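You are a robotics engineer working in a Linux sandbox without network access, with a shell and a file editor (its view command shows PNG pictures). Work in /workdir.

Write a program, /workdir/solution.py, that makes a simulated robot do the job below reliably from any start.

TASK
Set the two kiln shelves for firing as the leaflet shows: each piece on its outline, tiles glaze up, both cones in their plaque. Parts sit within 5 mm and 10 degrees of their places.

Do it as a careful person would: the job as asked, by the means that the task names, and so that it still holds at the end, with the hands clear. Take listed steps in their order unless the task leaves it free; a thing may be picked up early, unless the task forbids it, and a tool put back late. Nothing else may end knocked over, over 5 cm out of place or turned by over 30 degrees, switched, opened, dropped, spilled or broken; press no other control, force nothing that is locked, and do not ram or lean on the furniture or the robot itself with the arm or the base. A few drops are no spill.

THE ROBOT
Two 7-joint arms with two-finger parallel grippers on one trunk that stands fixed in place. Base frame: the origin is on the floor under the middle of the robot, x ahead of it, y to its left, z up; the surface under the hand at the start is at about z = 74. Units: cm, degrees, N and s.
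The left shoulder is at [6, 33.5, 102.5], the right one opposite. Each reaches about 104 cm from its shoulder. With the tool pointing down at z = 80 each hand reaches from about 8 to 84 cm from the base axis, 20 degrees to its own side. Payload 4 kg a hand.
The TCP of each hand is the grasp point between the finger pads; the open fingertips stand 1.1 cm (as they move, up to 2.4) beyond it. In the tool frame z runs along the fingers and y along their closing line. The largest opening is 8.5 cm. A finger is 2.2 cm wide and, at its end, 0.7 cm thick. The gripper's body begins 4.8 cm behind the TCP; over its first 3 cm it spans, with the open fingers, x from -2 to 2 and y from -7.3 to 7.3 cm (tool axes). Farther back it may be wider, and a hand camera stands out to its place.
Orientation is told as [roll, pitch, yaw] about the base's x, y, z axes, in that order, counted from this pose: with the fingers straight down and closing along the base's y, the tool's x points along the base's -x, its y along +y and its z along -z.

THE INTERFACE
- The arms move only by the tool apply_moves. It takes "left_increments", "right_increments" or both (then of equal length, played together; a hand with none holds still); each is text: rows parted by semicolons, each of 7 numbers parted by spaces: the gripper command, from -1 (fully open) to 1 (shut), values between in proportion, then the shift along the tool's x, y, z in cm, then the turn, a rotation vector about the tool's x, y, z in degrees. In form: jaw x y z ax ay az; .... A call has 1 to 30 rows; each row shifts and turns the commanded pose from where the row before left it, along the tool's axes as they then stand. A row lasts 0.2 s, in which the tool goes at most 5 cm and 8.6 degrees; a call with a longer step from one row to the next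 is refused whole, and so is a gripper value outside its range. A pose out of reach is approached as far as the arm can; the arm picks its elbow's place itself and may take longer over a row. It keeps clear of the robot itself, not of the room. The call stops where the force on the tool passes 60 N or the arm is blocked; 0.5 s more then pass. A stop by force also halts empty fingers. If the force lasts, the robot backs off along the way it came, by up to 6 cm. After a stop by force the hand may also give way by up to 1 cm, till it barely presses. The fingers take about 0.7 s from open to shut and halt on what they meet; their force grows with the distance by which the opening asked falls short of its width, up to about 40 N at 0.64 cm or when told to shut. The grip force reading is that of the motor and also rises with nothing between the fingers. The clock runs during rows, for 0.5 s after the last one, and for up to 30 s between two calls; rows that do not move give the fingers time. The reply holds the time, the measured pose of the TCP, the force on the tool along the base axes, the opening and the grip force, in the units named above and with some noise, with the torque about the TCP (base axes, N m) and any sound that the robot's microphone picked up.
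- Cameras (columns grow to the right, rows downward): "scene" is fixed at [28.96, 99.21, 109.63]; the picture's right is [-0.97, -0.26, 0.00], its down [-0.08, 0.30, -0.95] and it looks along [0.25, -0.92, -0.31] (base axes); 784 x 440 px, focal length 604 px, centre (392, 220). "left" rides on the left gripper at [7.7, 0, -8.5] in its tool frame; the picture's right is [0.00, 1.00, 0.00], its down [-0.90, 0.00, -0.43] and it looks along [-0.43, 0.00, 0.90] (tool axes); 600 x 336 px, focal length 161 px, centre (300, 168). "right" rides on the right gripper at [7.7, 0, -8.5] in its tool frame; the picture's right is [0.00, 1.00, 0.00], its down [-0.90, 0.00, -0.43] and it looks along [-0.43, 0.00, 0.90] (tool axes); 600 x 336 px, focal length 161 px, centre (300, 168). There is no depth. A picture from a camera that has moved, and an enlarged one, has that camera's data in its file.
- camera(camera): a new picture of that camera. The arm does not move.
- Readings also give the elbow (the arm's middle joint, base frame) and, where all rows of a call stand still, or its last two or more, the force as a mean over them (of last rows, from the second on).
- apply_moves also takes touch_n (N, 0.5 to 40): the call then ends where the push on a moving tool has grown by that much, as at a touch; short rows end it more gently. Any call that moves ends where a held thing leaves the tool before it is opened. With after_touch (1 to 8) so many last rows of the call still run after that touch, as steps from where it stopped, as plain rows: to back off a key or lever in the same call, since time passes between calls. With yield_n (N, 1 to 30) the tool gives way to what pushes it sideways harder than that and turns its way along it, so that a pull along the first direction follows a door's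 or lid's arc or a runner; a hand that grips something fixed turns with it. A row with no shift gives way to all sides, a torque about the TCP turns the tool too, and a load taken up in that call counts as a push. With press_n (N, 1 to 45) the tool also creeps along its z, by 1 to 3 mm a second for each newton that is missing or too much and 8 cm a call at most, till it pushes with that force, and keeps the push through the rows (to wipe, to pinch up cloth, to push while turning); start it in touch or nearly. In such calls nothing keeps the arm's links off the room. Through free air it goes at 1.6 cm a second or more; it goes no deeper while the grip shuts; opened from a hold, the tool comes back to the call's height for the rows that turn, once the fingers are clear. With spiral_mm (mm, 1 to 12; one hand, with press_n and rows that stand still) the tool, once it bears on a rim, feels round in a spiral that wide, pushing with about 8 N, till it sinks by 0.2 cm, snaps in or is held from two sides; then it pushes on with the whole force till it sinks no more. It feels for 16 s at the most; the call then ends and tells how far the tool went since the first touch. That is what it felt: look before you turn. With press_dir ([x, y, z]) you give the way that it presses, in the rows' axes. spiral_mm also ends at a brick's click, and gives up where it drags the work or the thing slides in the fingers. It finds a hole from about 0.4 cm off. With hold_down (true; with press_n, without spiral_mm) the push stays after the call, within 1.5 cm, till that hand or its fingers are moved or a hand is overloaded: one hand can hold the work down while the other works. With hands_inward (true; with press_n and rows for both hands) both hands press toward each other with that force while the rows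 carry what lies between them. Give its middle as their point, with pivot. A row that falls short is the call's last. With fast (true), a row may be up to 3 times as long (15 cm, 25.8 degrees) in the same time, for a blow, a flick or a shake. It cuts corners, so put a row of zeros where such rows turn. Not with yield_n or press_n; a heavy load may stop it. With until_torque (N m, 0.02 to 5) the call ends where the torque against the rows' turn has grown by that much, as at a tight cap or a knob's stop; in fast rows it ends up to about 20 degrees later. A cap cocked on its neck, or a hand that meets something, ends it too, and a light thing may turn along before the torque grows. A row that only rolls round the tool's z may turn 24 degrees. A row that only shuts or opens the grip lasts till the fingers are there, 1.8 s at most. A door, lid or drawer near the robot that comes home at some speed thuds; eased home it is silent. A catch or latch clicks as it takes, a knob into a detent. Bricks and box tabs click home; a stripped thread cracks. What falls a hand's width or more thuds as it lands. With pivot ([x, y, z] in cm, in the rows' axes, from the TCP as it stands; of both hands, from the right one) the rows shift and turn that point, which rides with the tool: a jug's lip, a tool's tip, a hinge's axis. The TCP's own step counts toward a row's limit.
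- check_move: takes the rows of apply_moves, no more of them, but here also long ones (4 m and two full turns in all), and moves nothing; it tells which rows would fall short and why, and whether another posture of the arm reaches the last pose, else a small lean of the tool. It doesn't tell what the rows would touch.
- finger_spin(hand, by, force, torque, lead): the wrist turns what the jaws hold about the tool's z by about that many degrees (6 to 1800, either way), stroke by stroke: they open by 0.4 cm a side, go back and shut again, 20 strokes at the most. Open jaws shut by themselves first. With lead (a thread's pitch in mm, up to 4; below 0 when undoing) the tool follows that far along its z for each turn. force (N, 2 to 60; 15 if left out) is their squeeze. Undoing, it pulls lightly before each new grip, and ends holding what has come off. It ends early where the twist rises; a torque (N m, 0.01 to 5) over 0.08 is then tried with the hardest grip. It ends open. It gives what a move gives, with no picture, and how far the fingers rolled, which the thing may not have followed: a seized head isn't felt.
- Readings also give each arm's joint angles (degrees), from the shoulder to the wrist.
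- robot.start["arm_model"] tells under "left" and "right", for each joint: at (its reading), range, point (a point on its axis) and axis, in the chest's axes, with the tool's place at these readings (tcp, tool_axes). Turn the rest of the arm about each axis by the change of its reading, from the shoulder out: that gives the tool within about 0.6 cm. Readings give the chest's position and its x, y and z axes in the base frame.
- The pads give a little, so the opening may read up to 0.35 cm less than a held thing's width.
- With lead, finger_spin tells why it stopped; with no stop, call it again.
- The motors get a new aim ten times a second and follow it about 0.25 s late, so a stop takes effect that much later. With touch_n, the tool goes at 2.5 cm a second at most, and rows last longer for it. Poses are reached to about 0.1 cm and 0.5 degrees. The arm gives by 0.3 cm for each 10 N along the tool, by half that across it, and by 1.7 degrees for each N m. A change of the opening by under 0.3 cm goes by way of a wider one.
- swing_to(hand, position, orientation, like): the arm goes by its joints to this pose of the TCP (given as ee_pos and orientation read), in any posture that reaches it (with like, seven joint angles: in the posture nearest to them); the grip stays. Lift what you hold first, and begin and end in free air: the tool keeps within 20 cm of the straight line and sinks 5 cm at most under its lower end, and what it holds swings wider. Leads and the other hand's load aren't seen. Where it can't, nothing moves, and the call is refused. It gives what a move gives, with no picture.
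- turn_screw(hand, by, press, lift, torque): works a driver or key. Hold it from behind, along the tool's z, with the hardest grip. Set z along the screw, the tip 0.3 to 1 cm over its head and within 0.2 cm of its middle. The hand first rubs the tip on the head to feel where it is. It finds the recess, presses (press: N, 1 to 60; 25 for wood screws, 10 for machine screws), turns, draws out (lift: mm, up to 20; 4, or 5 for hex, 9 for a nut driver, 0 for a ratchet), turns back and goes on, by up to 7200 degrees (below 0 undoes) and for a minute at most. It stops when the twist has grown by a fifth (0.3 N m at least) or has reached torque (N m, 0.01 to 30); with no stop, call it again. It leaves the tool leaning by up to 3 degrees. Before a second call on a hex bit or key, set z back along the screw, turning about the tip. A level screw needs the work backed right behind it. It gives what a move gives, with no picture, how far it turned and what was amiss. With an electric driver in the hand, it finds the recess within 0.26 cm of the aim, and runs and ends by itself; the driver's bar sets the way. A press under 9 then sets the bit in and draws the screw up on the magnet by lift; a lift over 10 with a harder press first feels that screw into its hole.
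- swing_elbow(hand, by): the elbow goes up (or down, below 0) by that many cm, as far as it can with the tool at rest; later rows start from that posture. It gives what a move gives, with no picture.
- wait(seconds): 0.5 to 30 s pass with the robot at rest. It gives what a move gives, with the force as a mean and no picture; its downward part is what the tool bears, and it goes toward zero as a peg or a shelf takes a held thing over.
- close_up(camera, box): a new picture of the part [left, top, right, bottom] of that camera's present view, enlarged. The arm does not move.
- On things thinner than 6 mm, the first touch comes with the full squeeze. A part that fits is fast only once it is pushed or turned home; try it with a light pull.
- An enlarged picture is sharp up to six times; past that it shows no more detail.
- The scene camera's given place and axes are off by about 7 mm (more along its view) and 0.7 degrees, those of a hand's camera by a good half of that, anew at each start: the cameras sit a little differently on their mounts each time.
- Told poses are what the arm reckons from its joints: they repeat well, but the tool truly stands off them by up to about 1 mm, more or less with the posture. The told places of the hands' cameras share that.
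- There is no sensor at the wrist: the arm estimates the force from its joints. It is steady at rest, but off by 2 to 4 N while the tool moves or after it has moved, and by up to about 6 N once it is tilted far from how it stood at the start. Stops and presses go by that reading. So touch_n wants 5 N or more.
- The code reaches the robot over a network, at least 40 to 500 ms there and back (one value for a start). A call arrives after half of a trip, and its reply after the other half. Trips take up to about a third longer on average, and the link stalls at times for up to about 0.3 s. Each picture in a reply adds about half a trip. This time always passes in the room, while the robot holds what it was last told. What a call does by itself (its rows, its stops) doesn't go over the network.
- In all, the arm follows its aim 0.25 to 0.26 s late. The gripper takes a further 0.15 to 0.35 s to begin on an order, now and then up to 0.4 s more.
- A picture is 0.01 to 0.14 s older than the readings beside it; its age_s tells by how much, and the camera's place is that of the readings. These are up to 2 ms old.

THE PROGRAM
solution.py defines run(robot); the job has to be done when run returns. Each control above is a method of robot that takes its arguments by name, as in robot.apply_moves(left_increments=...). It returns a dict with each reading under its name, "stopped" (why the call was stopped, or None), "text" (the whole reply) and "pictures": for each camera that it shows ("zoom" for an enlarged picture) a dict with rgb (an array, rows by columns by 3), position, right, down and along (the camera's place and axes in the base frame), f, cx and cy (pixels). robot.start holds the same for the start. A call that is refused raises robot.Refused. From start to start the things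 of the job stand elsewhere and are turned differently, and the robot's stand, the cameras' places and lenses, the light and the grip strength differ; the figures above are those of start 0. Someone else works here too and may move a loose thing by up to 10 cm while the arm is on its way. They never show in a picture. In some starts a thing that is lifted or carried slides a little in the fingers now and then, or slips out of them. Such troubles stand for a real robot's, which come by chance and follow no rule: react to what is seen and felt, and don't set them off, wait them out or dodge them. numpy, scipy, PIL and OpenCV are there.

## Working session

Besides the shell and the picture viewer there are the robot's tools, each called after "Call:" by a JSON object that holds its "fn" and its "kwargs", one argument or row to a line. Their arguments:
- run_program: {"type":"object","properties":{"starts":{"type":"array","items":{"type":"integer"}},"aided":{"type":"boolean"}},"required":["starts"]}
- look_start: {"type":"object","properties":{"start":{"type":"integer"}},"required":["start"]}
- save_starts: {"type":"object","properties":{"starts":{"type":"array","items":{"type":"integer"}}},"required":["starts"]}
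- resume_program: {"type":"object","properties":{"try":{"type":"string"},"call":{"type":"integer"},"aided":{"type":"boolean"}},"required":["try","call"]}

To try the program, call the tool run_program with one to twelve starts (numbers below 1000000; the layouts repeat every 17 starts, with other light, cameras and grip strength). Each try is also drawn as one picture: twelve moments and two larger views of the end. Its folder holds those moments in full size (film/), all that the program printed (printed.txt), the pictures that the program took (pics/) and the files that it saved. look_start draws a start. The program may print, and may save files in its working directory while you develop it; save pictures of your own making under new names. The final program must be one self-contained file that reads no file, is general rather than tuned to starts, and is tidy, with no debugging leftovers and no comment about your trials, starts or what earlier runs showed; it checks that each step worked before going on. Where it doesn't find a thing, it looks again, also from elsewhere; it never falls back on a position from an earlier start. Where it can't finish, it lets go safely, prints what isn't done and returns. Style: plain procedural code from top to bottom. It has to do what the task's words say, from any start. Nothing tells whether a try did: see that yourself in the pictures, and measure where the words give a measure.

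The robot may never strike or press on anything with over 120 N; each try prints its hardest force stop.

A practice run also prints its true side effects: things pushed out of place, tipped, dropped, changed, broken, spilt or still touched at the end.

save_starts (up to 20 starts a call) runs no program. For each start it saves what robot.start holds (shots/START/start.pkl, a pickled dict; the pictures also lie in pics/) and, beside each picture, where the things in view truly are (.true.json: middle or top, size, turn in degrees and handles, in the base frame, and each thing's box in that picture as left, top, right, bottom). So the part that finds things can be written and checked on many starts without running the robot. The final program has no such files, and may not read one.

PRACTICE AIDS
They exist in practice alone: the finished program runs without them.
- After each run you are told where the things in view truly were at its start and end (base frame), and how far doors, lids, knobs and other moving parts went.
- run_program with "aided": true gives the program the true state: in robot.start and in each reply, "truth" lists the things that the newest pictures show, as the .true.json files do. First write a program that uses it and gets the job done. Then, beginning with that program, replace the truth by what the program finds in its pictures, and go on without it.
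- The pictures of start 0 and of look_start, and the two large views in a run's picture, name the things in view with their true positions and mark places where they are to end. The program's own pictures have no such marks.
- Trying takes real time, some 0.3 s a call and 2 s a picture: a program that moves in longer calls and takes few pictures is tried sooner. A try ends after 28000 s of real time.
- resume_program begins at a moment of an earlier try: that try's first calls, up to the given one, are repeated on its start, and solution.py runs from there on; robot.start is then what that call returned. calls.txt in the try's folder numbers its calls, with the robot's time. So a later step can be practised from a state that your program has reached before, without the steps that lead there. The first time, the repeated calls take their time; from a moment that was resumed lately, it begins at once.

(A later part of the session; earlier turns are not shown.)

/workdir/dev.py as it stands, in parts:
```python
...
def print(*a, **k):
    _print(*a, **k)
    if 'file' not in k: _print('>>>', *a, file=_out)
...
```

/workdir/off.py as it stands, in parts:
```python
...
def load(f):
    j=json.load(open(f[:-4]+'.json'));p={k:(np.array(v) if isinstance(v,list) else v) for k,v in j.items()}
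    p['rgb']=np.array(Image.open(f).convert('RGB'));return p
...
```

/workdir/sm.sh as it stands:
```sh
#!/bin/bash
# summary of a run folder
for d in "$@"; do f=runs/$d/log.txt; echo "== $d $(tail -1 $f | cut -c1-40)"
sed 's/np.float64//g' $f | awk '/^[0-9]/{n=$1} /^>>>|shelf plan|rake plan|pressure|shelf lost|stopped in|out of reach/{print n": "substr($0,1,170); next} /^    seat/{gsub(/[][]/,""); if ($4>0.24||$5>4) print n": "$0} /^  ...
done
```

Call:
{"fn": "run_program", "kwargs": {
  "starts": [63,64,65,66,67,68,69,70,71,72,73,74],
  "aided": true
}}

```text
start 63: the program ran to its end; ended at 906 s after 495 calls; force stops 0; side effects: none; picture: runs/053_start63/film.png
truly, at the start (base frame, cm): bottom shelf middle [50.6, -25.4, 75.1], turned 30.0 degrees; upper shelf middle [51.1, 12.6, 78.2], turned -90.0 degrees; small hexagon middle [60.8, -52.9, 74.5], turned 47.0 degrees; small hexagon middle [87.9, -42.6, 74.5], turned 163.0 degrees; small hexagon middle [74.6, -53.2, 74.5], turned -129.0 degrees; small hexagon middle [45.4, -58.5, 74.5], turned -179.0 degrees; small hexagon middle [57.1, -64.9, 74.5], turned 16.0 degrees; small hexagon middle [43.1, -48.9, 74.5], turned -9.0 degrees; small hexagon middle [69.1, -64.5, 74.5], turned -1.0 degrees; small hexagon middle [76.2, -41.1, 74.5], turned 0.0 degrees; shelf prop middle [89.8, -31.4, 76.5], turned -85.0 degrees; shelf prop middle [62.1, 18.7, 76.5], turned 145.0 degrees; shelf prop middle [72.4, -12.5, 76.5], turned 6.0 degrees; shelf prop middle [63.6, -1.1, 76.5], turned 13.0 degrees; small oblong middle [85.1, 26.5, 74.5], turned 70.0 degrees; short liner middle [70.2, 6.9, 74.5], turned -38.0 degrees
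truly, at the end (base frame, cm): bottom shelf middle [50.6, -25.4, 75.1], turned 30.0 degrees; upper shelf middle [50.4, -25.4, 82.0], turned -150.0 degrees; small hexagon middle [52.1, -28.3, 76.7], turned 30.0 degrees; small hexagon middle [48.8, -34.1, 76.7], turned 89.0 degrees; small hexagon middle [58.8, -28.3, 76.7], turned -150.0 degrees; small hexagon middle [55.6, -22.5, 76.7], turned -90.0 degrees; small hexagon middle [45.5, -28.3, 76.7], turned 90.0 degrees; small hexagon middle [42.2, -22.5, 76.7], turned -30.0 degrees; small hexagon middle [52.3, -16.7, 76.7], turned 90.0 degrees; shelf prop middle [43.0, -36.2, 78.7], turned -150.0 degrees; shelf prop middle [63.6, -24.5, 78.7], turned 30.0 degrees; small oblong middle [41.4, -26.4, 83.3], turned 29.0 degrees; short liner middle [55.7, -17.6, 83.3], turned 29.0 degrees; witness cone middle [49.1, -23.0, 86.4], turned 29.0 degrees; small oblong middle [59.3, -24.3, 83.3], turned -150.0 degrees; short liner middle [45.2, -33.1, 83.3], turned 29.0 degrees
The hexagon slipped out of the fingers; looking for it.
Both shelves are set.

start 64: the program ran to its end; ended at 590 s after 387 calls; force stops 0; side effects: none; picture: runs/053_start64/film.png
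truly, at the start (base frame, cm): bottom shelf middle [58.3, -5.0, 75.1], turned -90.0 degrees; upper shelf middle [55.2, 31.9, 78.2], turned -88.0 degrees; small hexagon middle [35.8, -7.9, 74.5], turned 44.0 degrees; small hexagon middle [61.3, -24.3, 74.5], turned 0.0 degrees; small hexagon middle [75.7, -37.6, 74.5], turned -39.0 degrees; small hexagon middle [45.4, -31.8, 74.5], turned 150.0 degrees; small hexagon middle [69.7, -26.2, 74.5], turned -114.0 degrees; small hexagon middle [84.6, -21.0, 74.5], turned 89.0 degrees; small hexagon middle [51.2, -44.2, 74.5], turned -37.0 degrees; small hexagon middle [75.5, -17.2, 74.5], turned -80.0 degrees; shelf prop middle [76.8, -4.1, 76.5], turned 106.0 degrees; shelf prop middle [75.9, 3.3, 76.5], turned -85.0 degrees; shelf prop middle [74.9, 41.6, 76.5], turned 142.0 degrees; shelf prop middle [56.8, 14.4, 76.5], turned 102.0 degrees; small oblong middle [40.4, 22.6, 74.5], turned -110.0 degrees; short liner middle [87.5, 38.8, 74.5], turned 124.0 degrees
truly, at the end (base frame, cm): bottom shelf middle [58.3, -5.0, 75.1], turned -90.0 degrees; upper shelf middle [58.4, -5.0, 82.0], turned -90.0 degrees; small hexagon middle [51.6, -10.8, 76.7], turned -30.0 degrees; small hexagon middle [51.7, 0.8, 76.7], turned -30.0 degrees; shelf prop middle [52.6, -16.9, 78.7], turned 90.0 degrees; small oblong middle [54.8, -13.3, 83.3], turned -90.0 degrees; short liner middle [62.5, -13.4, 83.3], turned 90.0 degrees; witness cone middle [55.5, -4.9, 86.4], turned -91.0 degrees; small oblong middle [61.9, 3.4, 83.3], turned -90.0 degrees; short liner middle [54.1, 3.4, 83.3], turned 89.0 degrees; witness cone middle [61.1, -5.0, 86.4], turned -90.0 degrees; cone plaque middle [58.3, -5.0, 83.4], turned 90.0 degrees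; insulator bead middle [50.8, -70.0, 75.0], turned -93.0 degrees; insulator bead middle [57.8, -73.0, 75.0], turned -88.0 degrees; wire holder middle [66.8, -81.0, 75.7], turned -90.0 degrees; wooden rest middle [55.2, 31.9, 75.7], turned -88.0 degrees
Both shelves are set.

start 65: the program ran to its end; ended at 662 s after 403 calls; force stops 0; side effects: none; picture: runs/053_start65/film.png
truly, at the start (base frame, cm): bottom shelf middle [57.3, -16.6, 75.1], turned -91.0 degrees; upper shelf middle [58.8, 23.8, 78.2], turned -87.0 degrees; small hexagon middle [38.7, -22.7, 74.5], turned -68.0 degrees; small hexagon middle [32.6, -33.3, 74.5], turned 57.0 degrees; small hexagon middle [88.1, -30.8, 74.5], turned 95.0 degrees; small hexagon middle [45.7, -42.8, 74.5], turned -9.0 degrees; small hexagon middle [52.8, -54.9, 74.5], turned -173.0 degrees; small hexagon middle [78.6, -46.7, 74.5], turned -74.0 degrees; small hexagon middle [75.2, -29.2, 74.5], turned -108.0 degrees; small hexagon middle [56.6, -36.8, 74.5], turned -13.0 degrees; shelf prop middle [67.5, -43.8, 76.5], turned 4.0 degrees; shelf prop middle [39.6, -6.7, 76.5], turned 15.0 degrees; shelf prop middle [75.3, -19.7, 76.5], turned -3.0 degrees; shelf prop middle [72.7, -5.3, 76.5], turned 134.0 degrees; small oblong middle [64.5, 5.6, 74.5], turned -96.0 degrees; short liner middle [72.7, 18.6, 74.5], turned -97.0 degrees
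truly, at the end (base frame, cm): bottom shelf middle [57.3, -16.6, 75.1], turned -91.0 degrees; upper shelf middle [57.3, -16.7, 82.0], turned -91.0 degrees; small hexagon middle [57.4, -10.8, 76.7], turned 29.0 degrees; small hexagon middle [50.5, -22.3, 76.7], turned 89.0 degrees; small hexagon middle [57.2, -22.4, 76.7], turned -31.0 degrees; small hexagon middle [50.8, -10.7, 76.7], turned -151.0 degrees; small hexagon middle [54.1, -16.5, 76.7], turned -31.0 degrees; shelf prop middle [51.5, -28.3, 78.7], turned -1.0 degrees; shelf prop middle [52.0, -4.6, 78.7], turned -2.0 degrees; shelf prop middle [62.7, -28.6, 78.7], turned -1.0 degrees; small oblong middle [61.1, -8.4, 83.3], turned -91.0 degrees; short liner middle [61.5, -25.0, 83.3], turned -91.0 degrees; witness cone middle [60.2, -16.7, 86.4], turned 89.0 degrees; small oblong middle [53.6, -24.9, 83.3], turned 89.0 degrees; short liner middle [53.3, -8.3, 83.3], turned 89.0 degrees; witness cone middle [54.6, -16.6, 86.4], turned 89.0 degrees
Both shelves are set.

start 66: the program ran to its end; ended at 689 s after 387 calls; force stops 0; side effects: none; picture: runs/053_start66/film.png
truly, at the start (base frame, cm): bottom shelf middle [58.3, -25.0, 75.1], turned -90.0 degrees; upper shelf middle [51.7, 13.5, 78.2], turned -75.0 degrees; small hexagon middle [36.7, -26.5, 74.5], turned -44.0 degrees; small hexagon middle [59.9, -54.9, 74.5], turned -75.0 degrees; small hexagon middle [60.4, -46.2, 74.5], turned -73.0 degrees; small hexagon middle [44.4, -64.3, 74.5], turned 164.0 degrees; small hexagon middle [36.2, -40.8, 74.5], turned 57.0 degrees; small hexagon middle [50.4, -48.4, 74.5], turned -166.0 degrees; small hexagon middle [73.6, -42.0, 74.5], turned -86.0 degrees;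 small hexagon middle [89.4, -43.0, 74.5], turned -61.0 degrees; shelf prop middle [35.5, -13.2, 76.5], turned -108.0 degrees; shelf prop middle [60.1, -5.6, 76.5], turned -125.0 degrees; shelf prop middle [73.3, -10.2, 76.5], turned -109.0 degrees; shelf prop middle [73.2, 28.5, 76.5], turned 54.0 degrees; small oblong middle [68.7, 3.4, 74.5], turned 31.0 degrees; short liner middle [70.5, 15.8, 74.5], turned -136.0 degrees
truly, at the end (base frame, cm): bottom shelf middle [58.3, -25.0, 75.1], turned -90.0 degrees; upper shelf middle [58.3, -25.0, 82.0], turned -90.0 degrees; small hexagon middle [51.5, -19.1, 76.7], turned -90.0 degrees; small hexagon middle [51.7, -30.7, 76.7], turned 90.0 degrees; small hexagon middle [65.0, -19.2, 76.7], turned -30.0 degrees; small hexagon middle [65.0, -30.7, 76.7], turned 30.0 degrees; shelf prop middle [52.7, -13.2, 78.7], turned 180.0 degrees; shelf prop middle [52.8, -36.7, 78.7], turned -90.0 degrees; shelf prop middle [64.0, -36.7, 78.7], turned -90.0 degrees; small oblong middle [61.9, -16.6, 83.3], turned 90.0 degrees; short liner middle [54.1, -16.7, 83.3], turned 90.0 degrees; witness cone middle [55.5, -24.9, 86.4], turned -90.0 degrees; small oblong middle [54.7, -33.2, 83.3], turned 90.0 degrees; short liner middle [62.6, -33.2, 83.3], turned 90.0 degrees; witness cone middle [61.1, -24.9, 86.4], turned -91.0 degrees; cone plaque middle [58.3, -24.9, 83.4], turned -90.0 degrees
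Both shelves are set.

start 67: the program ran to its end; ended at 675 s after 370 calls; force stops 0; side effects: none; picture: runs/053_start67/film.png
truly, at the start (base frame, cm): bottom shelf middle [46.7, -21.0, 75.1], turned 131.0 degrees; upper shelf middle [53.9, 9.1, 78.2], turned -88.0 degrees; small hexagon middle [51.0, -47.2, 74.5], turned -77.0 degrees; small hexagon middle [39.6, -50.9, 74.5], turned 28.0 degrees; small hexagon middle [69.6, -45.6, 74.5], turned -54.0 degrees; small hexagon middle [47.1, -59.6, 74.5], turned -94.0 degrees; small hexagon middle [58.1, -58.6, 74.5], turned -115.0 degrees; small hexagon middle [70.9, -55.4, 74.5], turned -88.0 degrees; small hexagon middle [74.8, -35.9, 74.5], turned -57.0 degrees; small hexagon middle [82.0, -48.5, 74.5], turned 38.0 degrees; shelf prop middle [85.8, -39.9, 76.5], turned -17.0 degrees; shelf prop middle [74.6, -8.7, 76.5], turned 21.0 degrees; shelf prop middle [73.9, -20.6, 76.5], turned -147.0 degrees; shelf prop middle [67.7, 5.0, 76.5], turned 149.0 degrees; small oblong middle [30.2, 20.5, 74.5], turned 1.0 degrees; short liner middle [77.5, 21.3, 74.5], turned -155.0 degrees
truly, at the end (base frame, cm): bottom shelf middle [46.7, -21.0, 75.1], turned 131.0 degrees; upper shelf middle [46.7, -21.0, 82.0], turned -50.0 degrees; small hexagon middle [44.2, -23.1, 76.7], turned -50.0 degrees; small hexagon middle [37.9, -20.9, 76.7], turned -50.0 degrees; small hexagon middle [45.5, -29.7, 76.7], turned 10.0 degrees; small hexagon middle [48.0, -12.2, 76.7], turned 10.0 degrees; small hexagon middle [55.6, -20.9, 76.7], turned 70.0 degrees; shelf prop middle [58.7, -26.2, 78.7], turned -50.0 degrees; shelf prop middle [50.2, -33.5, 78.7], turned -49.0 degrees; shelf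 prop middle [43.3, -8.3, 78.7], turned -140.0 degrees; shelf prop middle [34.7, -15.7, 78.7], turned 130.0 degrees; small oblong middle [49.3, -29.6, 83.3], turned -49.0 degrees; short liner middle [38.1, -17.4, 83.3], turned 129.0 degrees; witness cone middle [48.7, -19.3, 86.4], turned -49.0 degrees; small oblong middle [44.0, -12.3, 83.3], turned -49.0 degrees; short liner middle [55.3, -24.6, 83.3], turned -50.0 degrees
Both shelves are set.

start 68: the program ran to its end; ended at 716 s after 391 calls; force stops 0; side effects: none; picture: runs/053_start68/film.png
truly, at the start (base frame, cm): bottom shelf middle [58.0, -14.5, 75.1], turned -89.0 degrees; upper shelf middle [49.9, 23.0, 78.2], turned -67.0 degrees; small hexagon middle [40.5, -23.6, 74.5], turned -2.0 degrees; small hexagon middle [69.3, -55.6, 74.5], turned 91.0 degrees; small hexagon middle [75.9, -27.3, 74.5], turned -124.0 degrees; small hexagon middle [45.8, -35.8, 74.5], turned -137.0 degrees; small hexagon middle [44.0, -45.9, 74.5], turned 149.0 degrees; small hexagon middle [60.3, -41.5, 74.5], turned 56.0 degrees; small hexagon middle [70.8, -46.4, 74.5], turned 178.0 degrees; small hexagon middle [87.4, -44.4, 74.5], turned 101.0 degrees; shelf prop middle [68.7, -37.6, 76.5], turned 119.0 degrees; shelf prop middle [75.1, -0.7, 76.5], turned -137.0 degrees; shelf prop middle [74.5, -17.0, 76.5], turned -29.0 degrees; shelf prop middle [70.5, 6.8, 76.5], turned -159.0 degrees; small oblong middle [75.1, 46.4, 74.5], turned 95.0 degrees; short liner middle [80.7, 36.8, 74.5], turned -92.0 degrees
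truly, at the end (base frame, cm): bottom shelf middle [58.0, -14.5, 75.1], turned -89.0 degrees; upper shelf middle [57.9, -14.6, 82.0], turned -89.0 degrees; small hexagon middle [51.4, -20.4, 76.7], turned 151.0 degrees; small hexagon middle [64.6, -8.6, 76.7], turned -90.0 degrees; small hexagon middle [54.6, -14.5, 76.7], turned -89.0 degrees; small hexagon middle [51.2, -8.8, 76.7], turned 151.0 degrees; small hexagon middle [58.0, -20.3, 76.7], turned -90.0 degrees; small hexagon middle [64.7, -20.2, 76.7], turned 91.0 degrees; shelf prop middle [52.3, -2.8, 78.7], turned 91.0 degrees; shelf prop middle [52.5, -26.5, 78.7], turned -179.0 degrees; shelf prop middle [63.4, -2.6, 78.7], turned 1.0 degrees; shelf prop middle [63.7, -26.2, 78.7], turned -179.0 degrees; small oblong middle [54.4, -23.1, 83.3], turned -89.0 degrees; short liner middle [62.2, -22.8, 83.3], turned -90.0 degrees; witness cone middle [60.6, -14.7, 86.4], turned -89.0 degrees; small oblong middle [61.4, -6.1, 83.3], turned -89.0 degrees
Both shelves are set.

start 69: the program ran to its end; ended at 685 s after 409 calls; force stops 0; side effects: none; picture: runs/053_start69/film.png
truly, at the start (base frame, cm): bottom shelf middle [53.7, -11.0, 75.1], turned 54.0 degrees; upper shelf middle [51.6, 22.1, 78.2], turned -65.0 degrees; small hexagon middle [51.1, -41.9, 74.5], turned -78.0 degrees; small hexagon middle [59.0, -36.4, 74.5], turned -81.0 degrees; small hexagon middle [68.0, -38.6, 74.5], turned -104.0 degrees; small hexagon middle [35.2, -36.1, 74.5], turned -1.0 degrees; small hexagon middle [44.6, -51.1, 74.5], turned 122.0 degrees; small hexagon middle [62.2, -48.8, 74.5], turned 27.0 degrees; small hexagon middle [82.8, -44.7, 74.5], turned -85.0 degrees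; small hexagon middle [79.1, -34.7, 74.5], turned 43.0 degrees; shelf prop middle [76.0, -8.5, 76.5], turned 1.0 degrees; shelf prop middle [85.3, -26.7, 76.5], turned 66.0 degrees; shelf prop middle [69.7, 14.5, 76.5], turned -109.0 degrees; shelf prop middle [70.9, 22.6, 76.5], turned 120.0 degrees; small oblong middle [71.7, 29.7, 74.5], turned 173.0 degrees; short liner middle [74.8, 14.0, 74.5], turned -82.0 degrees
truly, at the end (base frame, cm): bottom shelf middle [53.7, -11.0, 75.1], turned 54.0 degrees; upper shelf middle [53.8, -11.1, 82.0], turned -126.0 degrees; small hexagon middle [56.3, -13.0, 76.7], turned -126.0 degrees; small hexagon middle [44.9, -11.7, 76.7], turned -6.0 degrees; small hexagon middle [51.8, -2.4, 76.7], turned -126.0 degrees; small hexagon middle [55.7, -19.6, 76.7], turned -126.0 degrees; small hexagon middle [62.5, -10.4, 76.7], turned 54.0 degrees; shelf prop middle [42.3, -17.3, 78.7], turned -37.0 degrees; shelf prop middle [51.2, -23.8, 78.7], turned 144.0 degrees; small oblong middle [61.6, -6.5, 83.3], turned -126.0 degrees; short liner middle [52.4, -20.3, 83.3], turned -126.0 degrees; witness cone middle [56.1, -12.7, 86.4], turned 54.0 degrees; small oblong middle [46.1, -15.7, 83.3], turned 54.0 degrees; short liner middle [55.4, -2.0, 83.3], turned -126.0 degrees; witness cone middle [51.6, -9.4, 86.4], turned 54.0 degrees; cone plaque middle [53.8, -11.1, 83.4], turned 54.0 degrees
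Both shelves are set.

start 70: the program ran to its end; ended at 662 s after 377 calls; force stops 0; side effects: none; picture: runs/053_start70/film.png
truly, at the start (base frame, cm): bottom shelf middle [51.4, -5.8, 75.1], turned 2.0 degrees; upper shelf middle [51.0, 33.6, 78.2], turned -83.0 degrees; small hexagon middle [51.7, -27.2, 74.5], turned 0.0 degrees; small hexagon middle [61.2, -44.5, 74.5], turned -150.0 degrees; small hexagon middle [41.6, -25.5, 74.5], turned -4.0 degrees; small hexagon middle [49.1, -38.9, 74.5], turned -39.0 degrees; small hexagon middle [85.3, -37.4, 74.5], turned 17.0 degrees; small hexagon middle [63.1, -28.4, 74.5], turned -97.0 degrees; small hexagon middle [86.4, -15.4, 74.5], turned -98.0 degrees; small hexagon middle [76.5, -25.6, 74.5], turned -87.0 degrees; shelf prop middle [71.8, 2.3, 76.5], turned -114.0 degrees; shelf prop middle [61.8, 11.8, 76.5], turned 133.0 degrees; shelf prop middle [71.5, -13.8, 76.5], turned 158.0 degrees; shelf prop middle [42.8, 12.5, 76.5], turned 125.0 degrees; small oblong middle [67.0, 22.7, 74.5], turned 126.0 degrees; short liner middle [76.3, 28.6, 74.5], turned -89.0 degrees
truly, at the end (base frame, cm): bottom shelf middle [51.4, -5.8, 75.1], turned 2.0 degrees; upper shelf middle [51.4, -5.9, 82.0], turned 2.0 degrees; small hexagon middle [56.9, 1.1, 76.7], turned -58.0 degrees; small hexagon middle [45.7, -6.0, 76.7], turned -58.0 degrees; small hexagon middle [45.8, -12.7, 76.7], turned -58.0 degrees; small hexagon middle [51.5, -9.1, 76.7], turned -58.0 degrees; small hexagon middle [45.4, 0.6, 76.7], turned 2.0 degrees; shelf prop middle [39.8, -11.8, 78.7], turned -178.0 degrees; small oblong middle [43.0, -2.6, 83.3], turned -177.0 degrees; short liner middle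 [59.7, -1.3, 83.3], turned 3.0 degrees; witness cone middle [51.5, -8.5, 86.4], turned 2.0 degrees; small oblong middle [59.9, -9.1, 83.3], turned 2.0 degrees; short liner middle [43.3, -10.4, 83.3], turned 2.0 degrees; witness cone middle [51.4, -2.9, 86.4], turned 3.0 degrees; cone plaque middle [51.5, -5.8, 83.4], turned -178.0 degrees; insulator bead middle [50.8, -70.0, 75.0], turned -93.0 degrees
Both shelves are set.

start 71: the program ran to its end; ended at 683 s after 420 calls; force stops 0; side effects: none; picture: runs/053_start71/film.png
truly, at the start (base frame, cm): bottom shelf middle [43.2, -9.3, 75.1], turned 52.0 degrees; upper shelf middle [52.8, 20.9, 78.2], turned -89.0 degrees; small hexagon middle [56.3, -39.3, 74.5], turned -58.0 degrees; small hexagon middle [71.8, -55.8, 74.5], turned -97.0 degrees; small hexagon middle [91.9, -30.8, 74.5], turned -89.0 degrees; small hexagon middle [49.9, -48.2, 74.5], turned -156.0 degrees; small hexagon middle [42.6, -35.4, 74.5], turned -113.0 degrees; small hexagon middle [66.4, -43.3, 74.5], turned 25.0 degrees; small hexagon middle [72.0, -33.5, 74.5], turned -47.0 degrees; small hexagon middle [87.1, -41.6, 74.5], turned 32.0 degrees; shelf prop middle [67.1, 3.1, 76.5], turned 19.0 degrees; shelf prop middle [65.3, -15.0, 76.5], turned -31.0 degrees; shelf prop middle [65.4, 21.9, 76.5], turned -83.0 degrees; shelf prop middle [65.0, -8.1, 76.5], turned -106.0 degrees; small oblong middle [31.9, 17.0, 74.5], turned 129.0 degrees; short liner middle [70.3, 13.8, 74.5], turned 61.0 degrees
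truly, at the end (base frame, cm): bottom shelf middle [43.2, -9.3, 75.1], turned 52.0 degrees; upper shelf middle [43.3, -9.3, 82.0], turned -129.0 degrees; small hexagon middle [45.9, -11.4, 76.7], turned -68.0 degrees; small hexagon middle [52.0, -9.0, 76.7], turned -68.0 degrees; small hexagon middle [44.8, -17.9, 76.7], turned 171.0 degrees; small hexagon middle [39.6, -13.8, 76.7], turned -68.0 degrees; small hexagon middle [41.6, -0.6, 76.7], turned 172.0 degrees; small hexagon middle [46.8, -4.8, 76.7], turned -8.0 degrees; shelf prop middle [40.3, -22.0, 78.7], turned -38.0 degrees; shelf prop middle [31.4, -15.0, 78.7], turned -129.0 degrees; small oblong middle [51.4, -5.0, 83.3], turned 51.0 degrees; short liner middle [45.3, -0.1, 83.3], turned -129.0 degrees; witness cone middle [45.5, -10.9, 86.4], turned -129.0 degrees; small oblong middle [35.3, -13.5, 83.3], turned 51.0 degrees; short liner middle [41.5, -18.4, 83.3], turned 51.0 degrees; witness cone middle [41.1, -7.4, 86.4], turned -129.0 degrees
The hexagon was not where the fingers closed; looking again.
Both shelves are set.

start 72: the program ran to its end; ended at 795 s after 456 calls; force stops 0; side effects: none; picture: runs/053_start72/film.png
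truly, at the start (base frame, cm): bottom shelf middle [45.9, -15.1, 75.1], turned 127.0 degrees; upper shelf middle [62.6, 16.9, 78.2], turned -89.0 degrees; small hexagon middle [55.7, -42.3, 74.5], turned -113.0 degrees; small hexagon middle [62.1, -51.6, 74.5], turned 59.0 degrees; small hexagon middle [75.1, -47.7, 74.5], turned 34.0 degrees; small hexagon middle [44.4, -41.0, 74.5], turned 114.0 degrees; small hexagon middle [48.8, -53.7, 74.5], turned -8.0 degrees; small hexagon middle [97.1, -27.5, 74.5], turned -139.0 degrees; small hexagon middle [78.8, -31.1, 74.5], turned -4.0 degrees; small hexagon middle [74.3, -57.7, 74.5], turned -155.0 degrees; shelf prop middle [68.7, -30.2, 76.5], turned -145.0 degrees; shelf prop middle [79.4, -20.0, 76.5], turned -42.0 degrees; shelf prop middle [76.0, -1.8, 76.5], turned -159.0 degrees; shelf prop middle [67.1, -22.2, 76.5], turned 174.0 degrees; small oblong middle [68.8, -2.4, 74.5], turned -99.0 degrees; short liner middle [74.3, 13.7, 74.5], turned -67.0 degrees
truly, at the end (base frame, cm): bottom shelf middle [45.9, -15.1, 75.1], turned 127.0 degrees; upper shelf middle [45.9, -15.1, 82.0], turned -53.0 degrees; small hexagon middle [43.2, -17.1, 76.7], turned -114.0 degrees; small hexagon middle [37.1, -14.4, 76.7], turned 67.0 degrees; small hexagon middle [54.7, -15.7, 76.7], turned 67.0 degrees; small hexagon middle [47.8, -6.5, 76.7], turned 67.0 degrees; small hexagon middle [43.9, -23.9, 76.7], turned -54.0 degrees; shelf prop middle [57.5, -21.2, 78.7], turned -144.0 degrees; shelf prop middle [48.4, -27.9, 78.7], turned 127.0 degrees; shelf prop middle [34.4, -9.0, 78.7], turned -144.0 degrees; small oblong middle [48.0, -23.9, 83.3], turned 127.0 degrees; short liner middle [37.6, -11.0, 83.3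], turned -53.0 degrees; witness cone middle [48.3, -13.3, 86.4], turned -53.0 degrees; small oblong middle [43.6, -6.3, 83.3], turned -53.0 degrees; short liner middle [54.3, -19.1, 83.3], turned -53.0 degrees; witness cone middle [43.8, -16.8, 86.4], turned -53.0 degrees
Both shelves are set.

start 73: the program ran to its end; ended at 693 s after 383 calls; force stops 0; side effects: none; picture: runs/053_start73/film.png
truly, at the start (base frame, cm): bottom shelf middle [58.3, -20.0, 75.1], turned -90.0 degrees; upper shelf middle [55.5, 12.2, 78.2], turned -90.0 degrees; small hexagon middle [37.4, -26.0, 74.5], turned 104.0 degrees; small hexagon middle [50.0, -51.5, 74.5], turned -137.0 degrees; small hexagon middle [28.9, -47.4, 74.5], turned -103.0 degrees; small hexagon middle [78.0, -33.7, 74.5], turned -95.0 degrees; small hexagon middle [67.4, -61.5, 74.5], turned -172.0 degrees; small hexagon middle [41.0, -41.4, 74.5], turned -173.0 degrees; small hexagon middle [66.8, -41.4, 74.5], turned -164.0 degrees; small hexagon middle [92.5, -35.8, 74.5], turned 156.0 degrees; shelf prop middle [76.3, -12.8, 76.5], turned -108.0 degrees; shelf prop middle [54.9, -42.4, 76.5], turned -5.0 degrees; shelf prop middle [36.0, -4.8, 76.5], turned -141.0 degrees; shelf prop middle [66.7, -0.8, 76.5], turned 69.0 degrees; small oblong middle [72.0, 12.5, 74.5], turned -24.0 degrees; short liner middle [73.5, 26.1, 74.5], turned -87.0 degrees
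truly, at the end (base frame, cm): bottom shelf middle [58.3, -20.0, 75.1], turned -90.0 degrees; upper shelf middle [58.3, -19.9, 82.0], turned -89.0 degrees; small hexagon middle [51.6, -25.8, 76.7], turned -30.0 degrees; small hexagon middle [51.6, -14.2, 76.7], turned -150.0 degrees; small hexagon middle [65.1, -14.2, 76.7], turned -90.0 degrees; small hexagon middle [65.1, -25.9, 76.7], turned 150.0 degrees; shelf prop middle [63.9, -31.9, 78.7], turned -90.0 degrees; shelf prop middle [52.8, -31.8, 78.7], turned 91.0 degrees; small oblong middle [61.9, -11.7, 83.3], turned -89.0 degrees; short liner middle [62.7, -28.3, 83.3], turned -90.0 degrees; witness cone middle [55.5, -20.0, 86.4], turned -89.0 degrees; small oblong middle [54.8, -28.4, 83.3], turned -89.0 degrees; short liner middle [54.0, -11.7, 83.3], turned -89.0 degrees; witness cone middle [61.0, -19.9, 86.4], turned -89.0 degrees; cone plaque middle [58.3, -20.0, 83.4], turned 91.0 degrees; insulator bead middle [50.8, -85.0, 75.0], turned -93.0 degrees
Both shelves are set.

start 74: the program ran to its end; ended at 622 s after 396 calls; force stops 0; side effects: none; picture: runs/053_start74/film.png
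truly, at the start (base frame, cm): bottom shelf middle [58.3, -20.0, 75.1], turned -90.0 degrees; upper shelf middle [56.0, 19.8, 78.2], turned -87.0 degrees; small hexagon middle [39.0, -26.3, 74.5], turned -37.0 degrees; small hexagon middle [64.9, -41.0, 74.5], turned -105.0 degrees; small hexagon middle [39.6, -36.7, 74.5], turned 49.0 degrees; small hexagon middle [53.9, -55.1, 74.5], turned -46.0 degrees; small hexagon middle [39.0, -47.2, 74.5], turned -124.0 degrees; small hexagon middle [79.8, -46.0, 74.5], turned 93.0 degrees; small hexagon middle [88.4, -33.8, 74.5], turned -172.0 degrees; small hexagon middle [74.7, -27.1, 74.5], turned 55.0 degrees; shelf prop middle [70.0, -51.4, 76.5], turned -179.0 degrees; shelf prop middle [74.4, -5.6, 76.5], turned 64.0 degrees; shelf prop middle [54.0, 1.3, 76.5], turned 175.0 degrees; shelf prop middle [71.8, 0.4, 76.5], turned -91.0 degrees; small oblong middle [72.0, 21.1, 74.5], turned 8.0 degrees; short liner middle [74.2, 8.7, 74.5], turned -80.0 degrees
truly, at the end (base frame, cm): bottom shelf middle [58.3, -20.0, 75.1], turned -90.0 degrees; upper shelf middle [58.3, -20.1, 82.0], turned -90.0 degrees; small hexagon middle [51.7, -14.2, 76.7], turned -150.0 degrees; small hexagon middle [51.6, -25.7, 76.7], turned 150.0 degrees; small hexagon middle [65.0, -25.7, 76.7], turned 150.0 degrees; small hexagon middle [65.0, -14.2, 76.7], turned 89.0 degrees; shelf prop middle [64.0, -31.8, 78.7], turned 0.0 degrees; shelf prop middle [52.7, -31.8, 78.7], turned -90.0 degrees; small oblong middle [54.8, -28.2, 83.3], turned -90.0 degrees; short liner middle [54.2, -11.6, 83.3], turned -90.0 degrees; witness cone middle [55.5, -19.9, 86.4], turned 90.0 degrees; small oblong middle [61.9, -11.8, 83.3], turned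 90.0 degrees; short liner middle [62.6, -28.4, 83.3], turned 90.0 degrees; witness cone middle [61.1, -20.0, 86.4], turned 88.0 degrees; cone plaque middle [58.3, -19.9, 83.4], turned -91.0 degrees; insulator bead middle [50.8, -85.0, 75.0], turned -93.0 degrees
The hexagon was not where the fingers closed; looking again.
Both shelves are set.
```

```bash
cd /workdir && grep -l "tr\*\|tr%03d\|/tr" *.py | head; ./sm.sh $(for s in $(seq 63 74); do echo 053_start$s; done) | cut -c1-150 | grep -v "shelf plan"; grep -c "followed colour" runs/053_*/log.txt; grep -B2 -A3 "followed colour" runs/053_*/log.txt | cut -c1-150
```

```text
dev.py
dev_044.py
solution.py
t26.py
== 053_start63 real 1310.448270559311 cpu 65.299422893
74: 74 apply_moves  147.5 right n17 [47.63, -50.4, 81.64] [-0.5, -0.2, 140.3] gap 3.91 F[2.5, 3.4, 0.1] j[-8, 37, 22, 104, -20, 43, 2] stopped in row 
74: >>> The hexagon slipped out of the fingers; looking for it.
143:     in hand hexagon  0.02  0.05  0.49 -0.01 -3.8  -0.02 1.0 1.32
233:   rake plan 1.26s ('right', [88.7, -31.8, 78.5, 21.2, 32.0, 0.0], [-6.1, -3.5, 0.0], (4.2), 1.7999999999999998, (10.1), [])
237:   rake plan 1.17s ('right', [88.8, -31.7, 78.5, 19.7, 32.0, 0.0], [-6.1, -3.5, 0.0], (4.2), 1.7999999999999998, (11.0), [])
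296:     pressure 19.50966546267943 every row is in reach
374:   rake plan 0.39s ('left', [85.0, 26.6, 78.0, -30.0, 30.0, 0.0], [-7.0, 0.0, 0.0], 0.3, None, (11.9), [])
378:   rake plan 0.38s ('left', [84.9, 26.6, 78.0, -30.0, 30.0, 0.0], [-7.0, 0.0, 0.0], 0.3, None, (11.9), [])
381: 381 apply_moves  687.4 left n3 [85.0, 26.63, 77.65] [0.0, 30.3, 150.1] gap 0.28 F[-0.5, -1.0, 0.7] j[-2, 66, -3, 54, -22, 36, 47] stopped in row 
452: 452 apply_moves  822.5 right n5 [41.39, -26.38, 85.34] [0.0, -0.1, -150.7] gap 5.08 F[-0.4, -1.0, 1.2] j[9, 24, -2, 119, 1, 38, 18] stopped in ro
452:     lowered to  0.02 -0.05  0.31
495: >>> Both shelves are set.
== 053_start64 real 906.67613697052 cpu 38.556579903
243:     pressure 16.066347626560745 every row is in reach
387: >>> Both shelves are set.
== 053_start65 real 971.8975040912628 cpu 38.234994641
242:     pressure 14.643937653688074 every row is in reach
350: 350 apply_moves  560.5 right n22 [16.6, -31.96, 97.98] [0.1, -13.1, 114.9] gap 3.63 F[-1.5, 0.4, -0.9] j[13, -22, 22, 136, -3, 71, -57]  ["right 
403: >>> Both shelves are set.
== 053_start66 real 1009.647002696991 cpu 44.862772648
185:     in hand prop -4.000e-02  2.000e-02  1.940e+00  0.000e+00  1.248e+01  1.000e-02 0.98 0.84
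233:     inspect hexagon 4 0.54 False 0.26 0.23
251:     pressure 18.252127752421693 every row is in reach
387: >>> Both shelves are set.
== 053_start67 real 980.0372493267059 cpu 41.375441577
240:     pressure 19.426678433891666 every row is in reach
370: >>> Both shelves are set.
== 053_start68 real 1036.7907083034515 cpu 44.481666758
243:     pressure 20.158262763877524 every row is in reach
321:   rake plan 0.58s ('left', [81.1, 36.8, 78.0, 0.0, 15.0, 0.0], [-8.0, -13.9, 0.0], 0.3, None, (8.8), [])
324:   rake plan 0.61s ('left', [81.1, 36.8, 78.0, 0.0, 15.0, 0.0], [-8.0, -13.9, 0.0], 0.3, None, (8.9), [])
327: 327 apply_moves  593.2 left n3 [81.27, 36.74, 77.69] [0.0, 15.0, -180.0] gap 0.25 F[0.2, -1.4, -0.3] j[2, 66, 16, 48, -19, 53, 12] stopped in row
329: 329 apply_moves  599.4 left n3 [73.55, 22.81, 80.37] [0.3, 16.2, 179.8] gap 0.21 F[0.1, -0.9, 1.6] j[18, 54, 17, 71, -17, 41, 2] stopped in row 3
391: >>> Both shelves are set.
== 053_start69 real 1022.3064427375793 cpu 42.666341905
141:     lowered to 0.09 0.03 0.27
153:     in hand hexagon -0.15  0.01  0.    0.   -4.72 -0.01 0.98 1.6
260:     pressure 17.265643540347558 every row is in reach
409: >>> Both shelves are set.
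== 053_start70 real 1009.1602070331573 cpu 37.220493259
245:     pressure 17.510615543185253 every row is in reach
377: >>> Both shelves are set.
== 053_start71 real 1020.2480313777924 cpu 45.826048768
68:     seat hexagon 1 0.26 0.03
88: >>> The hexagon was not where the fingers closed; looking again.
264:     pressure 19.27278090687529 every row is in reach
344:   rake plan 0.28s ('left', [91.3, 24.6, 78.0, -30.0, 45.0, 0.0], [0.0, 7.0, 0.0], 0.3, None, (15.7), [])
347:   rake plan 0.27s ('left', [91.2, 24.6, 78.0, -30.0, 45.0, 0.0], [0.0, 7.0, 0.0], 0.3, None, (15.7), [])
350: 350 apply_moves  564.9 left n3 [91.24, 24.59, 77.56] [-0.1, 45.4, 149.9] gap 0.28 F[0.6, -0.8, 0.9] j[-10, 73, -20, 51, -22, 22, 58] stopped in r
420: >>> Both shelves are set.
== 053_start72 real 1182.5762465000153 cpu 56.30691361
151:   rake plan 0.35s ('right', [96.0, -27.9, 77.9, 30.0, 45.0, 0.0], [-6.1, -3.5, 0.0], 0.3, None, (17.8), [])
154:   rake plan 0.34s ('right', [96.1, -27.8, 77.9, 30.0, 45.0, 0.0], [-6.1, -3.5, 0.0], 0.3, None, (17.8), [])
157: 157 apply_moves  269.5 right n3 [96.22, -27.78, 77.56] [0.0, 45.1, -150.2] gap 0.24 F[-1.2, -0.9, 3.0] j[-7, 82, -14, 27, -22, 37, 53] stopped in
178:     in hand hexagon  0.16 -0.06  0.01 -0.01  3.1  -0.01 0.96 1.41
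239:     in hand prop -1.230e+00 -7.000e-02  1.040e+00 -1.000e-02 -1.251e+01  2.000e-02 0.94 1.05
245:     lowered to  0.03 -0.    0.32
284:     pressure 16.300303704510256 every row is in reach
366:   rake plan 0.31s ('left', [92.6, 29.7, 78.0, 0.0, 30.0, 0.0], [-16.0, 0.0, 0.0], 0.3, None, (19.0), [])
370:   rake plan 0.30s ('left', [92.8, 29.6, 78.0, 0.0, 30.0, 0.0], [-16.0, 0.0, 0.0], 0.3, None, (20.6), [])
373: 373 apply_moves  647.9 left n3 [92.8, 29.62, 77.64] [0.0, 30.3, -179.8] gap 0.00 F[-0.5, 0.0, 1.3] j[5, 76, 10, 29, -11, 45, 0] stopped in row 3 
374: 374 apply_moves  651.5 left n21 [85.49, 29.66, 77.65] [0.0, 30.6, -179.8] gap 0.16 F[-1.9, -1.7, 3.6] j[6, 63, 8, 60, -10, 27, 3] stopped in row 
386:   rake plan 0.43s ('left', [85.6, 29.4, 78.3, -30.0, 30.0, 0.0], [-9.5, -5.5, 0.0], 0.3, None, (14.6), [])
389:   rake plan 0.40s ('left', [85.6, 29.4, 78.3, -30.0, 30.0, 0.0], [-9.5, -5.5, 0.0], 0.3, None, (14.6), [])
392: 392 apply_moves  679.8 left n3 [85.66, 29.44, 77.68] [-0.1, 30.3, 149.9] gap 0.36 F[-2.2, 0.0, 1.3] j[-8, 67, -13, 52, -9, 37, 42] stopped in row
394: 394 apply_moves  684.8 left n3 [76.45, 23.88, 79.76] [-0.8, 31.2, 149.8] gap 0.20 F[-1.2, -1.6, 5.0] j[-6, 54, -14, 80, -10, 19, 39] stopped in r
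456: >>> Both shelves are set.
== 053_start73 real 1042.0388100147247 cpu 40.569875723
243:     pressure 18.05050689056852 every row is in reach
343:     in hand cone -0.5  -0.1   0.41 -0.05  1.34 -0.06 0.86 1.15
383: >>> Both shelves are set.
== 053_start74 real 932.2825462818146 cpu 39.089482135
69:     seat hexagon 1 0.25 0.05
74: >>> The hexagon was not where the fingers closed; looking again.
263:     pressure 15.203871050850303 every row is in reach
396: >>> Both shelves are set.
runs/053_start63/log.txt:1
runs/053_start64/log.txt:0
runs/053_start65/log.txt:0
runs/053_start66/log.txt:1
runs/053_start67/log.txt:0
runs/053_start68/log.txt:0
runs/053_start69/log.txt:0
runs/053_start70/log.txt:0
runs/053_start71/log.txt:0
runs/053_start72/log.txt:0
runs/053_start73/log.txt:0
runs/053_start74/log.txt:0
runs/053_start63/log.txt-    inspect plaque 0 0.83 False [0.09 0.1 ]
runs/053_start63/log.txt-    inspect liner 0 0.96 False [0.2  0.26]
runs/053_start63/log.txt:    followed colour liner [0.33 0.52] 0.27
runs/053_start63/log.txt-    inspect liner 1 0.89 False [0.23 0.44]
runs/053_start63/log.txt-    inspect oblong 0 0.85 False [0.14 0.03]
runs/053_start63/log.txt-    inspect oblong 1 0.87 False [0.19 0.26]
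--
runs/053_start66/log.txt-    inspect plaque 0 0.67 False [0.1  0.18]
runs/053_start66/log.txt-    inspect liner 0 0.68 False [0.09 0.32]
runs/053_start66/log.txt:    followed colour liner [0.39 0.5 ] 0.11
runs/053_start66/log.txt-    inspect liner 1 0.67 False [0.08 1.39]
runs/053_start66/log.txt-    inspect oblong 0 0.94 False [0.17 0.07]
runs/053_start66/log.txt-    inspect oblong 1 0.84 False [0.03 0.04]
```

```bash
cd /workdir && cat t26.py; python3 t26.py 'runs/053_*' 2>&1 | tail -40
```

```text
from offl import *
def truth(d,n):
    tr=pickle.load(open(f'{d}/tr{n:03d}.pkl','rb'));return tr if isinstance(tr,list) else sum(tr.values(),[])
if __name__=='__main__':
    d='runs/043_start85';L=open(d+'/log.txt').read().split('\n')
    for l in L:
        m=re.match(r'(\d+) close_up',l)
        if m: n=int(m.group(1))
        if 'in hand cone' in l:
            print(n,l)
            for t in truth(d,n): print('   ',t)
362     in hand cone [ 0.19  0.05  0.03  0.01 -0.06  0.  ] 0.93 1.64
    {'name': 'bottom shelf', 'centre': [58.0, -14.6, 75.1], 'size': [30.0, 22.0, 2.2], 'yaw': -89.0, 'tilt': 0, 'foot_top_z': [74.0, 76.2]}
    {'name': 'upper shelf', 'centre': [58.1, -14.5, 82.0], 'size': [28.0, 15.0, 1.5], 'yaw': -89.0, 'tilt': 0, 'foot_top_z': [81.3, 82.8]}
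    {'name': 'small hexagon', 'centre': [57.9, -8.8, 76.7], 'size': [5.9, 5.1, 1.0], 'yaw': 91.0, 'tilt': 0, 'foot_top_z': [76.2, 77.2]}
    {'name': 'small hexagon', 'centre': [51.5, -20.5, 76.7], 'size': [5.9, 5.1, 1.0], 'yaw': 151.0, 'tilt': 0, 'foot_top_z': [76.2, 77.2]}
    {'name': 'small hexagon', 'centre': [64.7, -8.8, 76.7], 'size': [5.9, 5.1, 1.0], 'yaw': -89.0, 'tilt': 0, 'foot_top_z': [76.2, 77.2]}
    {'name': 'small hexagon', 'centre': [54.7, -14.7, 76.7], 'size': [5.9, 5.1, 1.0], 'yaw': -89.0, 'tilt': 0, 'foot_top_z': [76.2, 77.2]}
    {'name': 'small hexagon', 'centre': [58.1, -20.4, 76.7], 'size': [5.9, 5.1, 1.0], 'yaw': -89.0, 'tilt': 0, 'foot_top_z': [76.2, 77.2]}
    {'name': 'small hexagon', 'centre': [51.3, -9.0, 76.7], 'size': [5.9, 5.1, 1.0], 'yaw': 151.0, 'tilt': 0, 'foot_top_z': [76.2, 77.2]}
    {'name': 'small hexagon', 'centre': [64.7, -20.3, 76.7], 'size': [5.9, 5.1, 1.0], 'yaw': 91.0, 'tilt': 0, 'foot_top_z': [76.2, 77.2]}
    {'name': 'shelf prop', 'centre': [52.4, -2.9, 78.7], 'size': [2.8, 2.8, 5.1], 'yaw': 91.0, 'tilt': 0, 'foot_top_z': [76.2, 81.3]}
    {'name': 'shelf prop', 'centre': [52.5, -26.5, 78.7], 'size': [2.8, 2.8, 5.1], 'yaw': -179.0, 'tilt': 0, 'foot_top_z': [76.2, 81.3]}
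    {'name': 'shelf prop', 'centre': [63.5, -2.7, 78.7], 'size': [2.8, 2.8, 5.1], 'yaw': 1.0, 'tilt': 0, 'foot_top_z': [76.2, 81.3]}
    {'name': 'shelf prop', 'centre': [63.8, -26.5, 78.7], 'size': [2.8, 2.8, 5.1], 'yaw': -179.0, 'tilt': 0, 'foot_top_z': [76.2, 81.3]}
    {'name': 'small oblong', 'centre': [54.5, -22.8, 83.3], 'size': [10.2, 5.1, 1.0], 'yaw': -89.0, 'tilt': 0, 'foot_top_z': [82.8, 83.8]}
    {'name': 'short liner', 'centre': [62.4, -22.6, 83.3], 'size': [10.2, 1.9, 1.0], 'yaw': -89.0, 'tilt': 0, 'foot_top_z': [82.8, 83.8]}
    {'name': 'witness cone', 'centre': [44.4, 43.3, 77.1], 'size': [2.2, 2.8, 6.2], 'yaw': -142.0, 'tilt': 0, 'foot_top_z': [74.0, 80.2]}
375     in hand cone [ 0.15  0.04 -0.   -0.05  0.01 -0.05] 0.9 1.71
    {'name': 'bottom shelf', 'centre': [58.0, -14.6, 75.1], 'size': [30.0, 22.0, 2.2], 'yaw': -89.0, 'tilt': 0, 'foot_top_z': [74.0, 76.2]}
    {'name': 'upper shelf', 'centre': [58.1, -14.5, 82.0], 'size': [28.0, 15.0, 1.5], 'yaw': -89.0, 'tilt': 0, 'foot_top_z': [81.3, 82.8]}
    {'name': 'small hexagon', 'centre': [57.9, -8.8, 76.7], 'size': [5.9, 5.1, 1.0], 'yaw': 91.0, 'tilt': 0, 'foot_top_z': [76.2, 77.2]}
    {'name': 'small hexagon', 'centre': [51.5, -20.5, 76.7], 'size': [5.9, 5.1, 1.0], 'yaw': 151.0, 'tilt': 0, 'foot_top_z': [76.2, 77.2]}
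    {'name': 'small hexagon', 'centre': [64.7, -8.8, 76.7], 'size': [5.9, 5.1, 1.0], 'yaw': -89.0, 'tilt': 0, 'foot_top_z': [76.2, 77.2]}
    {'name': 'small hexagon', 'centre': [54.7, -14.7, 76.7], 'size': [5.9, 5.1, 1.0], 'yaw': -89.0, 'tilt': 0, 'foot_top_z': [76.2, 77.2]}
    {'name': 'small hexagon', 'centre': [58.1, -20.4, 76.7], 'size': [5.9, 5.1, 1.0], 'yaw': -89.0, 'tilt': 0, 'foot_top_z': [76.2, 77.2]}
    {'name': 'small hexagon', 'centre': [51.3, -9.0, 76.7], 'size': [5.9, 5.1, 1.0], 'yaw': 151.0, 'tilt': 0, 'foot_top_z': [76.2, 77.2]}
    {'name': 'small hexagon', 'centre': [64.7, -20.3, 76.7], 'size': [5.9, 5.1, 1.0], 'yaw': 91.0, 'tilt': 0, 'foot_top_z': [76.2, 77.2]}
    {'name': 'shelf prop', 'centre': [52.4, -2.9, 78.7], 'size': [2.8, 2.8, 5.1], 'yaw': 91.0, 'tilt': 0, 'foot_top_z': [76.2, 81.3]}
    {'name': 'shelf prop', 'centre': [52.5, -26.5, 78.7], 'size': [2.8, 2.8, 5.1], 'yaw': -179.0, 'tilt': 0, 'foot_top_z': [76.2, 81.3]}
    {'name': 'shelf prop', 'centre': [63.5, -2.7, 78.7], 'size': [2.8, 2.8, 5.1], 'yaw': 1.0, 'tilt': 0, 'foot_top_z': [76.2, 81.3]}
    {'name': 'shelf prop', 'centre': [63.8, -26.5, 78.7], 'size': [2.8, 2.8, 5.1], 'yaw': -179.0, 'tilt': 0, 'foot_top_z': [76.2, 81.3]}
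    {'name': 'small oblong', 'centre': [54.5, -22.8, 83.3], 'size': [10.2, 5.1, 1.0], 'yaw': -89.0, 'tilt': 0, 'foot_top_z': [82.8, 83.8]}
    {'name': 'short liner', 'centre': [62.4, -22.7, 83.3], 'size': [10.2, 1.9, 1.0], 'yaw': -89.0, 'tilt': 0, 'foot_top_z': [82.8, 83.8]}
    {'name': 'witness cone', 'centre': [60.7, -14.3, 88.2], 'size': [2.2, 2.8, 6.2], 'yaw': -89.0, 'tilt': 1, 'foot_top_z': [85.1, 91.3]}
```

```bash
cd /workdir && cat > t38.py <<'E'
import sys,glob,pickle,numpy as np,re
from itertools import product
HEX=[(0,3.342),(0,-3.342),*product((5.786,-5.786),[0]),*product((5.786,-5.786),(6.684,-6.684))]
S={'small hexagon':('bottom shelf',HEX,60,76.7),'shelf prop':('bottom shelf',list(product((11.77,-11.77),(5.586,-5.586))),90,78.7),'upper shelf':('bottom shelf',[(0,0)],180,82.0),
   'short liner':('upper shelf',[(8.278,4.19),(-8.278,-4.19)],180,83.3),'small oblong':('upper shelf',[(8.278,-3.591),(-8.278,3.591)],180,83.3),'witness cone':('upper shelf',[(0,2.8),(0,-2.8)],180,86.4),'cone plaque':('upper shelf',[(0,0)],180,83.4)}
for d in sorted(glob.glob(sys.argv[1])):
    trs=[pickle.load(open(f,'rb')) for f in sorted(glob.glob(d+'/tr*.pkl'))];trs=[t if isinstance(t,list) else sum(t.values(),[]) for t in trs]
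    ref={t['name']:t for tr in trs for t in tr if 'shelf' in t['name'] and 'prop' not in t['name']}
    seen={}
    for tr in trs:
        for t in tr:
            if t['name'] in S:
                b,spots,per,z=S[t['name']];B=ref[b];c,s=np.cos(np.radians(B['yaw'])),np.sin(np.radians(B['yaw']))
                for i,(u,v) in enumerate(spots):
                    e=np.hypot(B['centre'][0]+c*u-s*v-t['centre'][0],B['centre'][1]+s*u+c*v-t['centre'][1])
                    if e<2 and abs(t['centre'][2]-z)<.25: seen[t['name'],i]=(e,abs((t['yaw']-B['yaw']+per/2)%per-per/2),t['tilt'])
    print(d[5:],len(seen),' '.join('%s=%.2f'%(n.split()[-1][:4],max(v[0] for k,v in seen.items() if k[0]==n)) for n in S),'angle',max(v[1] for v in seen.values()),'tilt',max(v[2] for v in seen.values()))
E
python3 t38.py 'runs/053_*'; python3 t38.py 'runs/044_*';python3 t38.py 'runs/043_*'
```

```text
Traceback (most recent call last):
  File "/workdir/t38.py", line 17, in <module>
    print(d[5:],len(seen),' '.join('%s=%.2f'%(n.split()[-1][:4],max(v[0] for k,v in seen.items() if k[0]==n)) for n in S),'angle',max(v[1] for v in seen.values()),'tilt',max(v[2] for v in seen.values()))
                          ~~~~~~~~^^^^^^^^^^^^^^^^^^^^^^^^^^^^^^^^^^^^^^^^^^^^^^^^^^^^^^^^^^^^^^^^^^^^^^^^^^^^^^^^^^^^^^^
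  File "/workdir/t38.py", line 17, in <genexpr>
    print(d[5:],len(seen),' '.join('%s=%.2f'%(n.split()[-1][:4],max(v[0] for k,v in seen.items() if k[0]==n)) for n in S),'angle',max(v[1] for v in seen.values()),'tilt',max(v[2] for v in seen.values()))
                                                                ~~~^^^^^^^^^^^^^^^^^^^^^^^^^^^^^^^^^^^^^^^^^
ValueError: max() iterable argument is empty
Traceback (most recent call last):
  File "/workdir/t38.py", line 17, in <module>
    print(d[5:],len(seen),' '.join('%s=%.2f'%(n.split()[-1][:4],max(v[0] for k,v in seen.items() if k[0]==n)) for n in S),'angle',max(v[1] for v in seen.values()),'tilt',max(v[2] for v in seen.values()))
                          ~~~~~~~~^^^^^^^^^^^^^^^^^^^^^^^^^^^^^^^^^^^^^^^^^^^^^^^^^^^^^^^^^^^^^^^^^^^^^^^^^^^^^^^^^^^^^^^
  File "/workdir/t38.py", line 17, in <genexpr>
    print(d[5:],len(seen),' '.join('%s=%.2f'%(n.split()[-1][:4],max(v[0] for k,v in seen.items() if k[0]==n)) for n in S),'angle',max(v[1] for v in seen.values()),'tilt',max(v[2] for v in seen.values()))
                                                                ~~~^^^^^^^^^^^^^^^^^^^^^^^^^^^^^^^^^^^^^^^^^
ValueError: max() iterable argument is empty
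Traceback (most recent call last):
  File "/workdir/t38.py", line 17, in <module>
    print(d[5:],len(seen),' '.join('%s=%.2f'%(n.split()[-1][:4],max(v[0] for k,v in seen.items() if k[0]==n)) for n in S),'angle',max(v[1] for v in seen.values()),'tilt',max(v[2] for v in seen.values()))
                          ~~~~~~~~^^^^^^^^^^^^^^^^^^^^^^^^^^^^^^^^^^^^^^^^^^^^^^^^^^^^^^^^^^^^^^^^^^^^^^^^^^^^^^^^^^^^^^^
  File "/workdir/t38.py", line 17, in <genexpr>
    print(d[5:],len(seen),' '.join('%s=%.2f'%(n.split()[-1][:4],max(v[0] for k,v in seen.items() if k[0]==n)) for n in S),'angle',max(v[1] for v in seen.values()),'tilt',max(v[2] for v in seen.values()))
                                                                ~~~^^^^^^^^^^^^^^^^^^^^^^^^^^^^^^^^^^^^^^^^^
ValueError: max() iterable argument is empty
```

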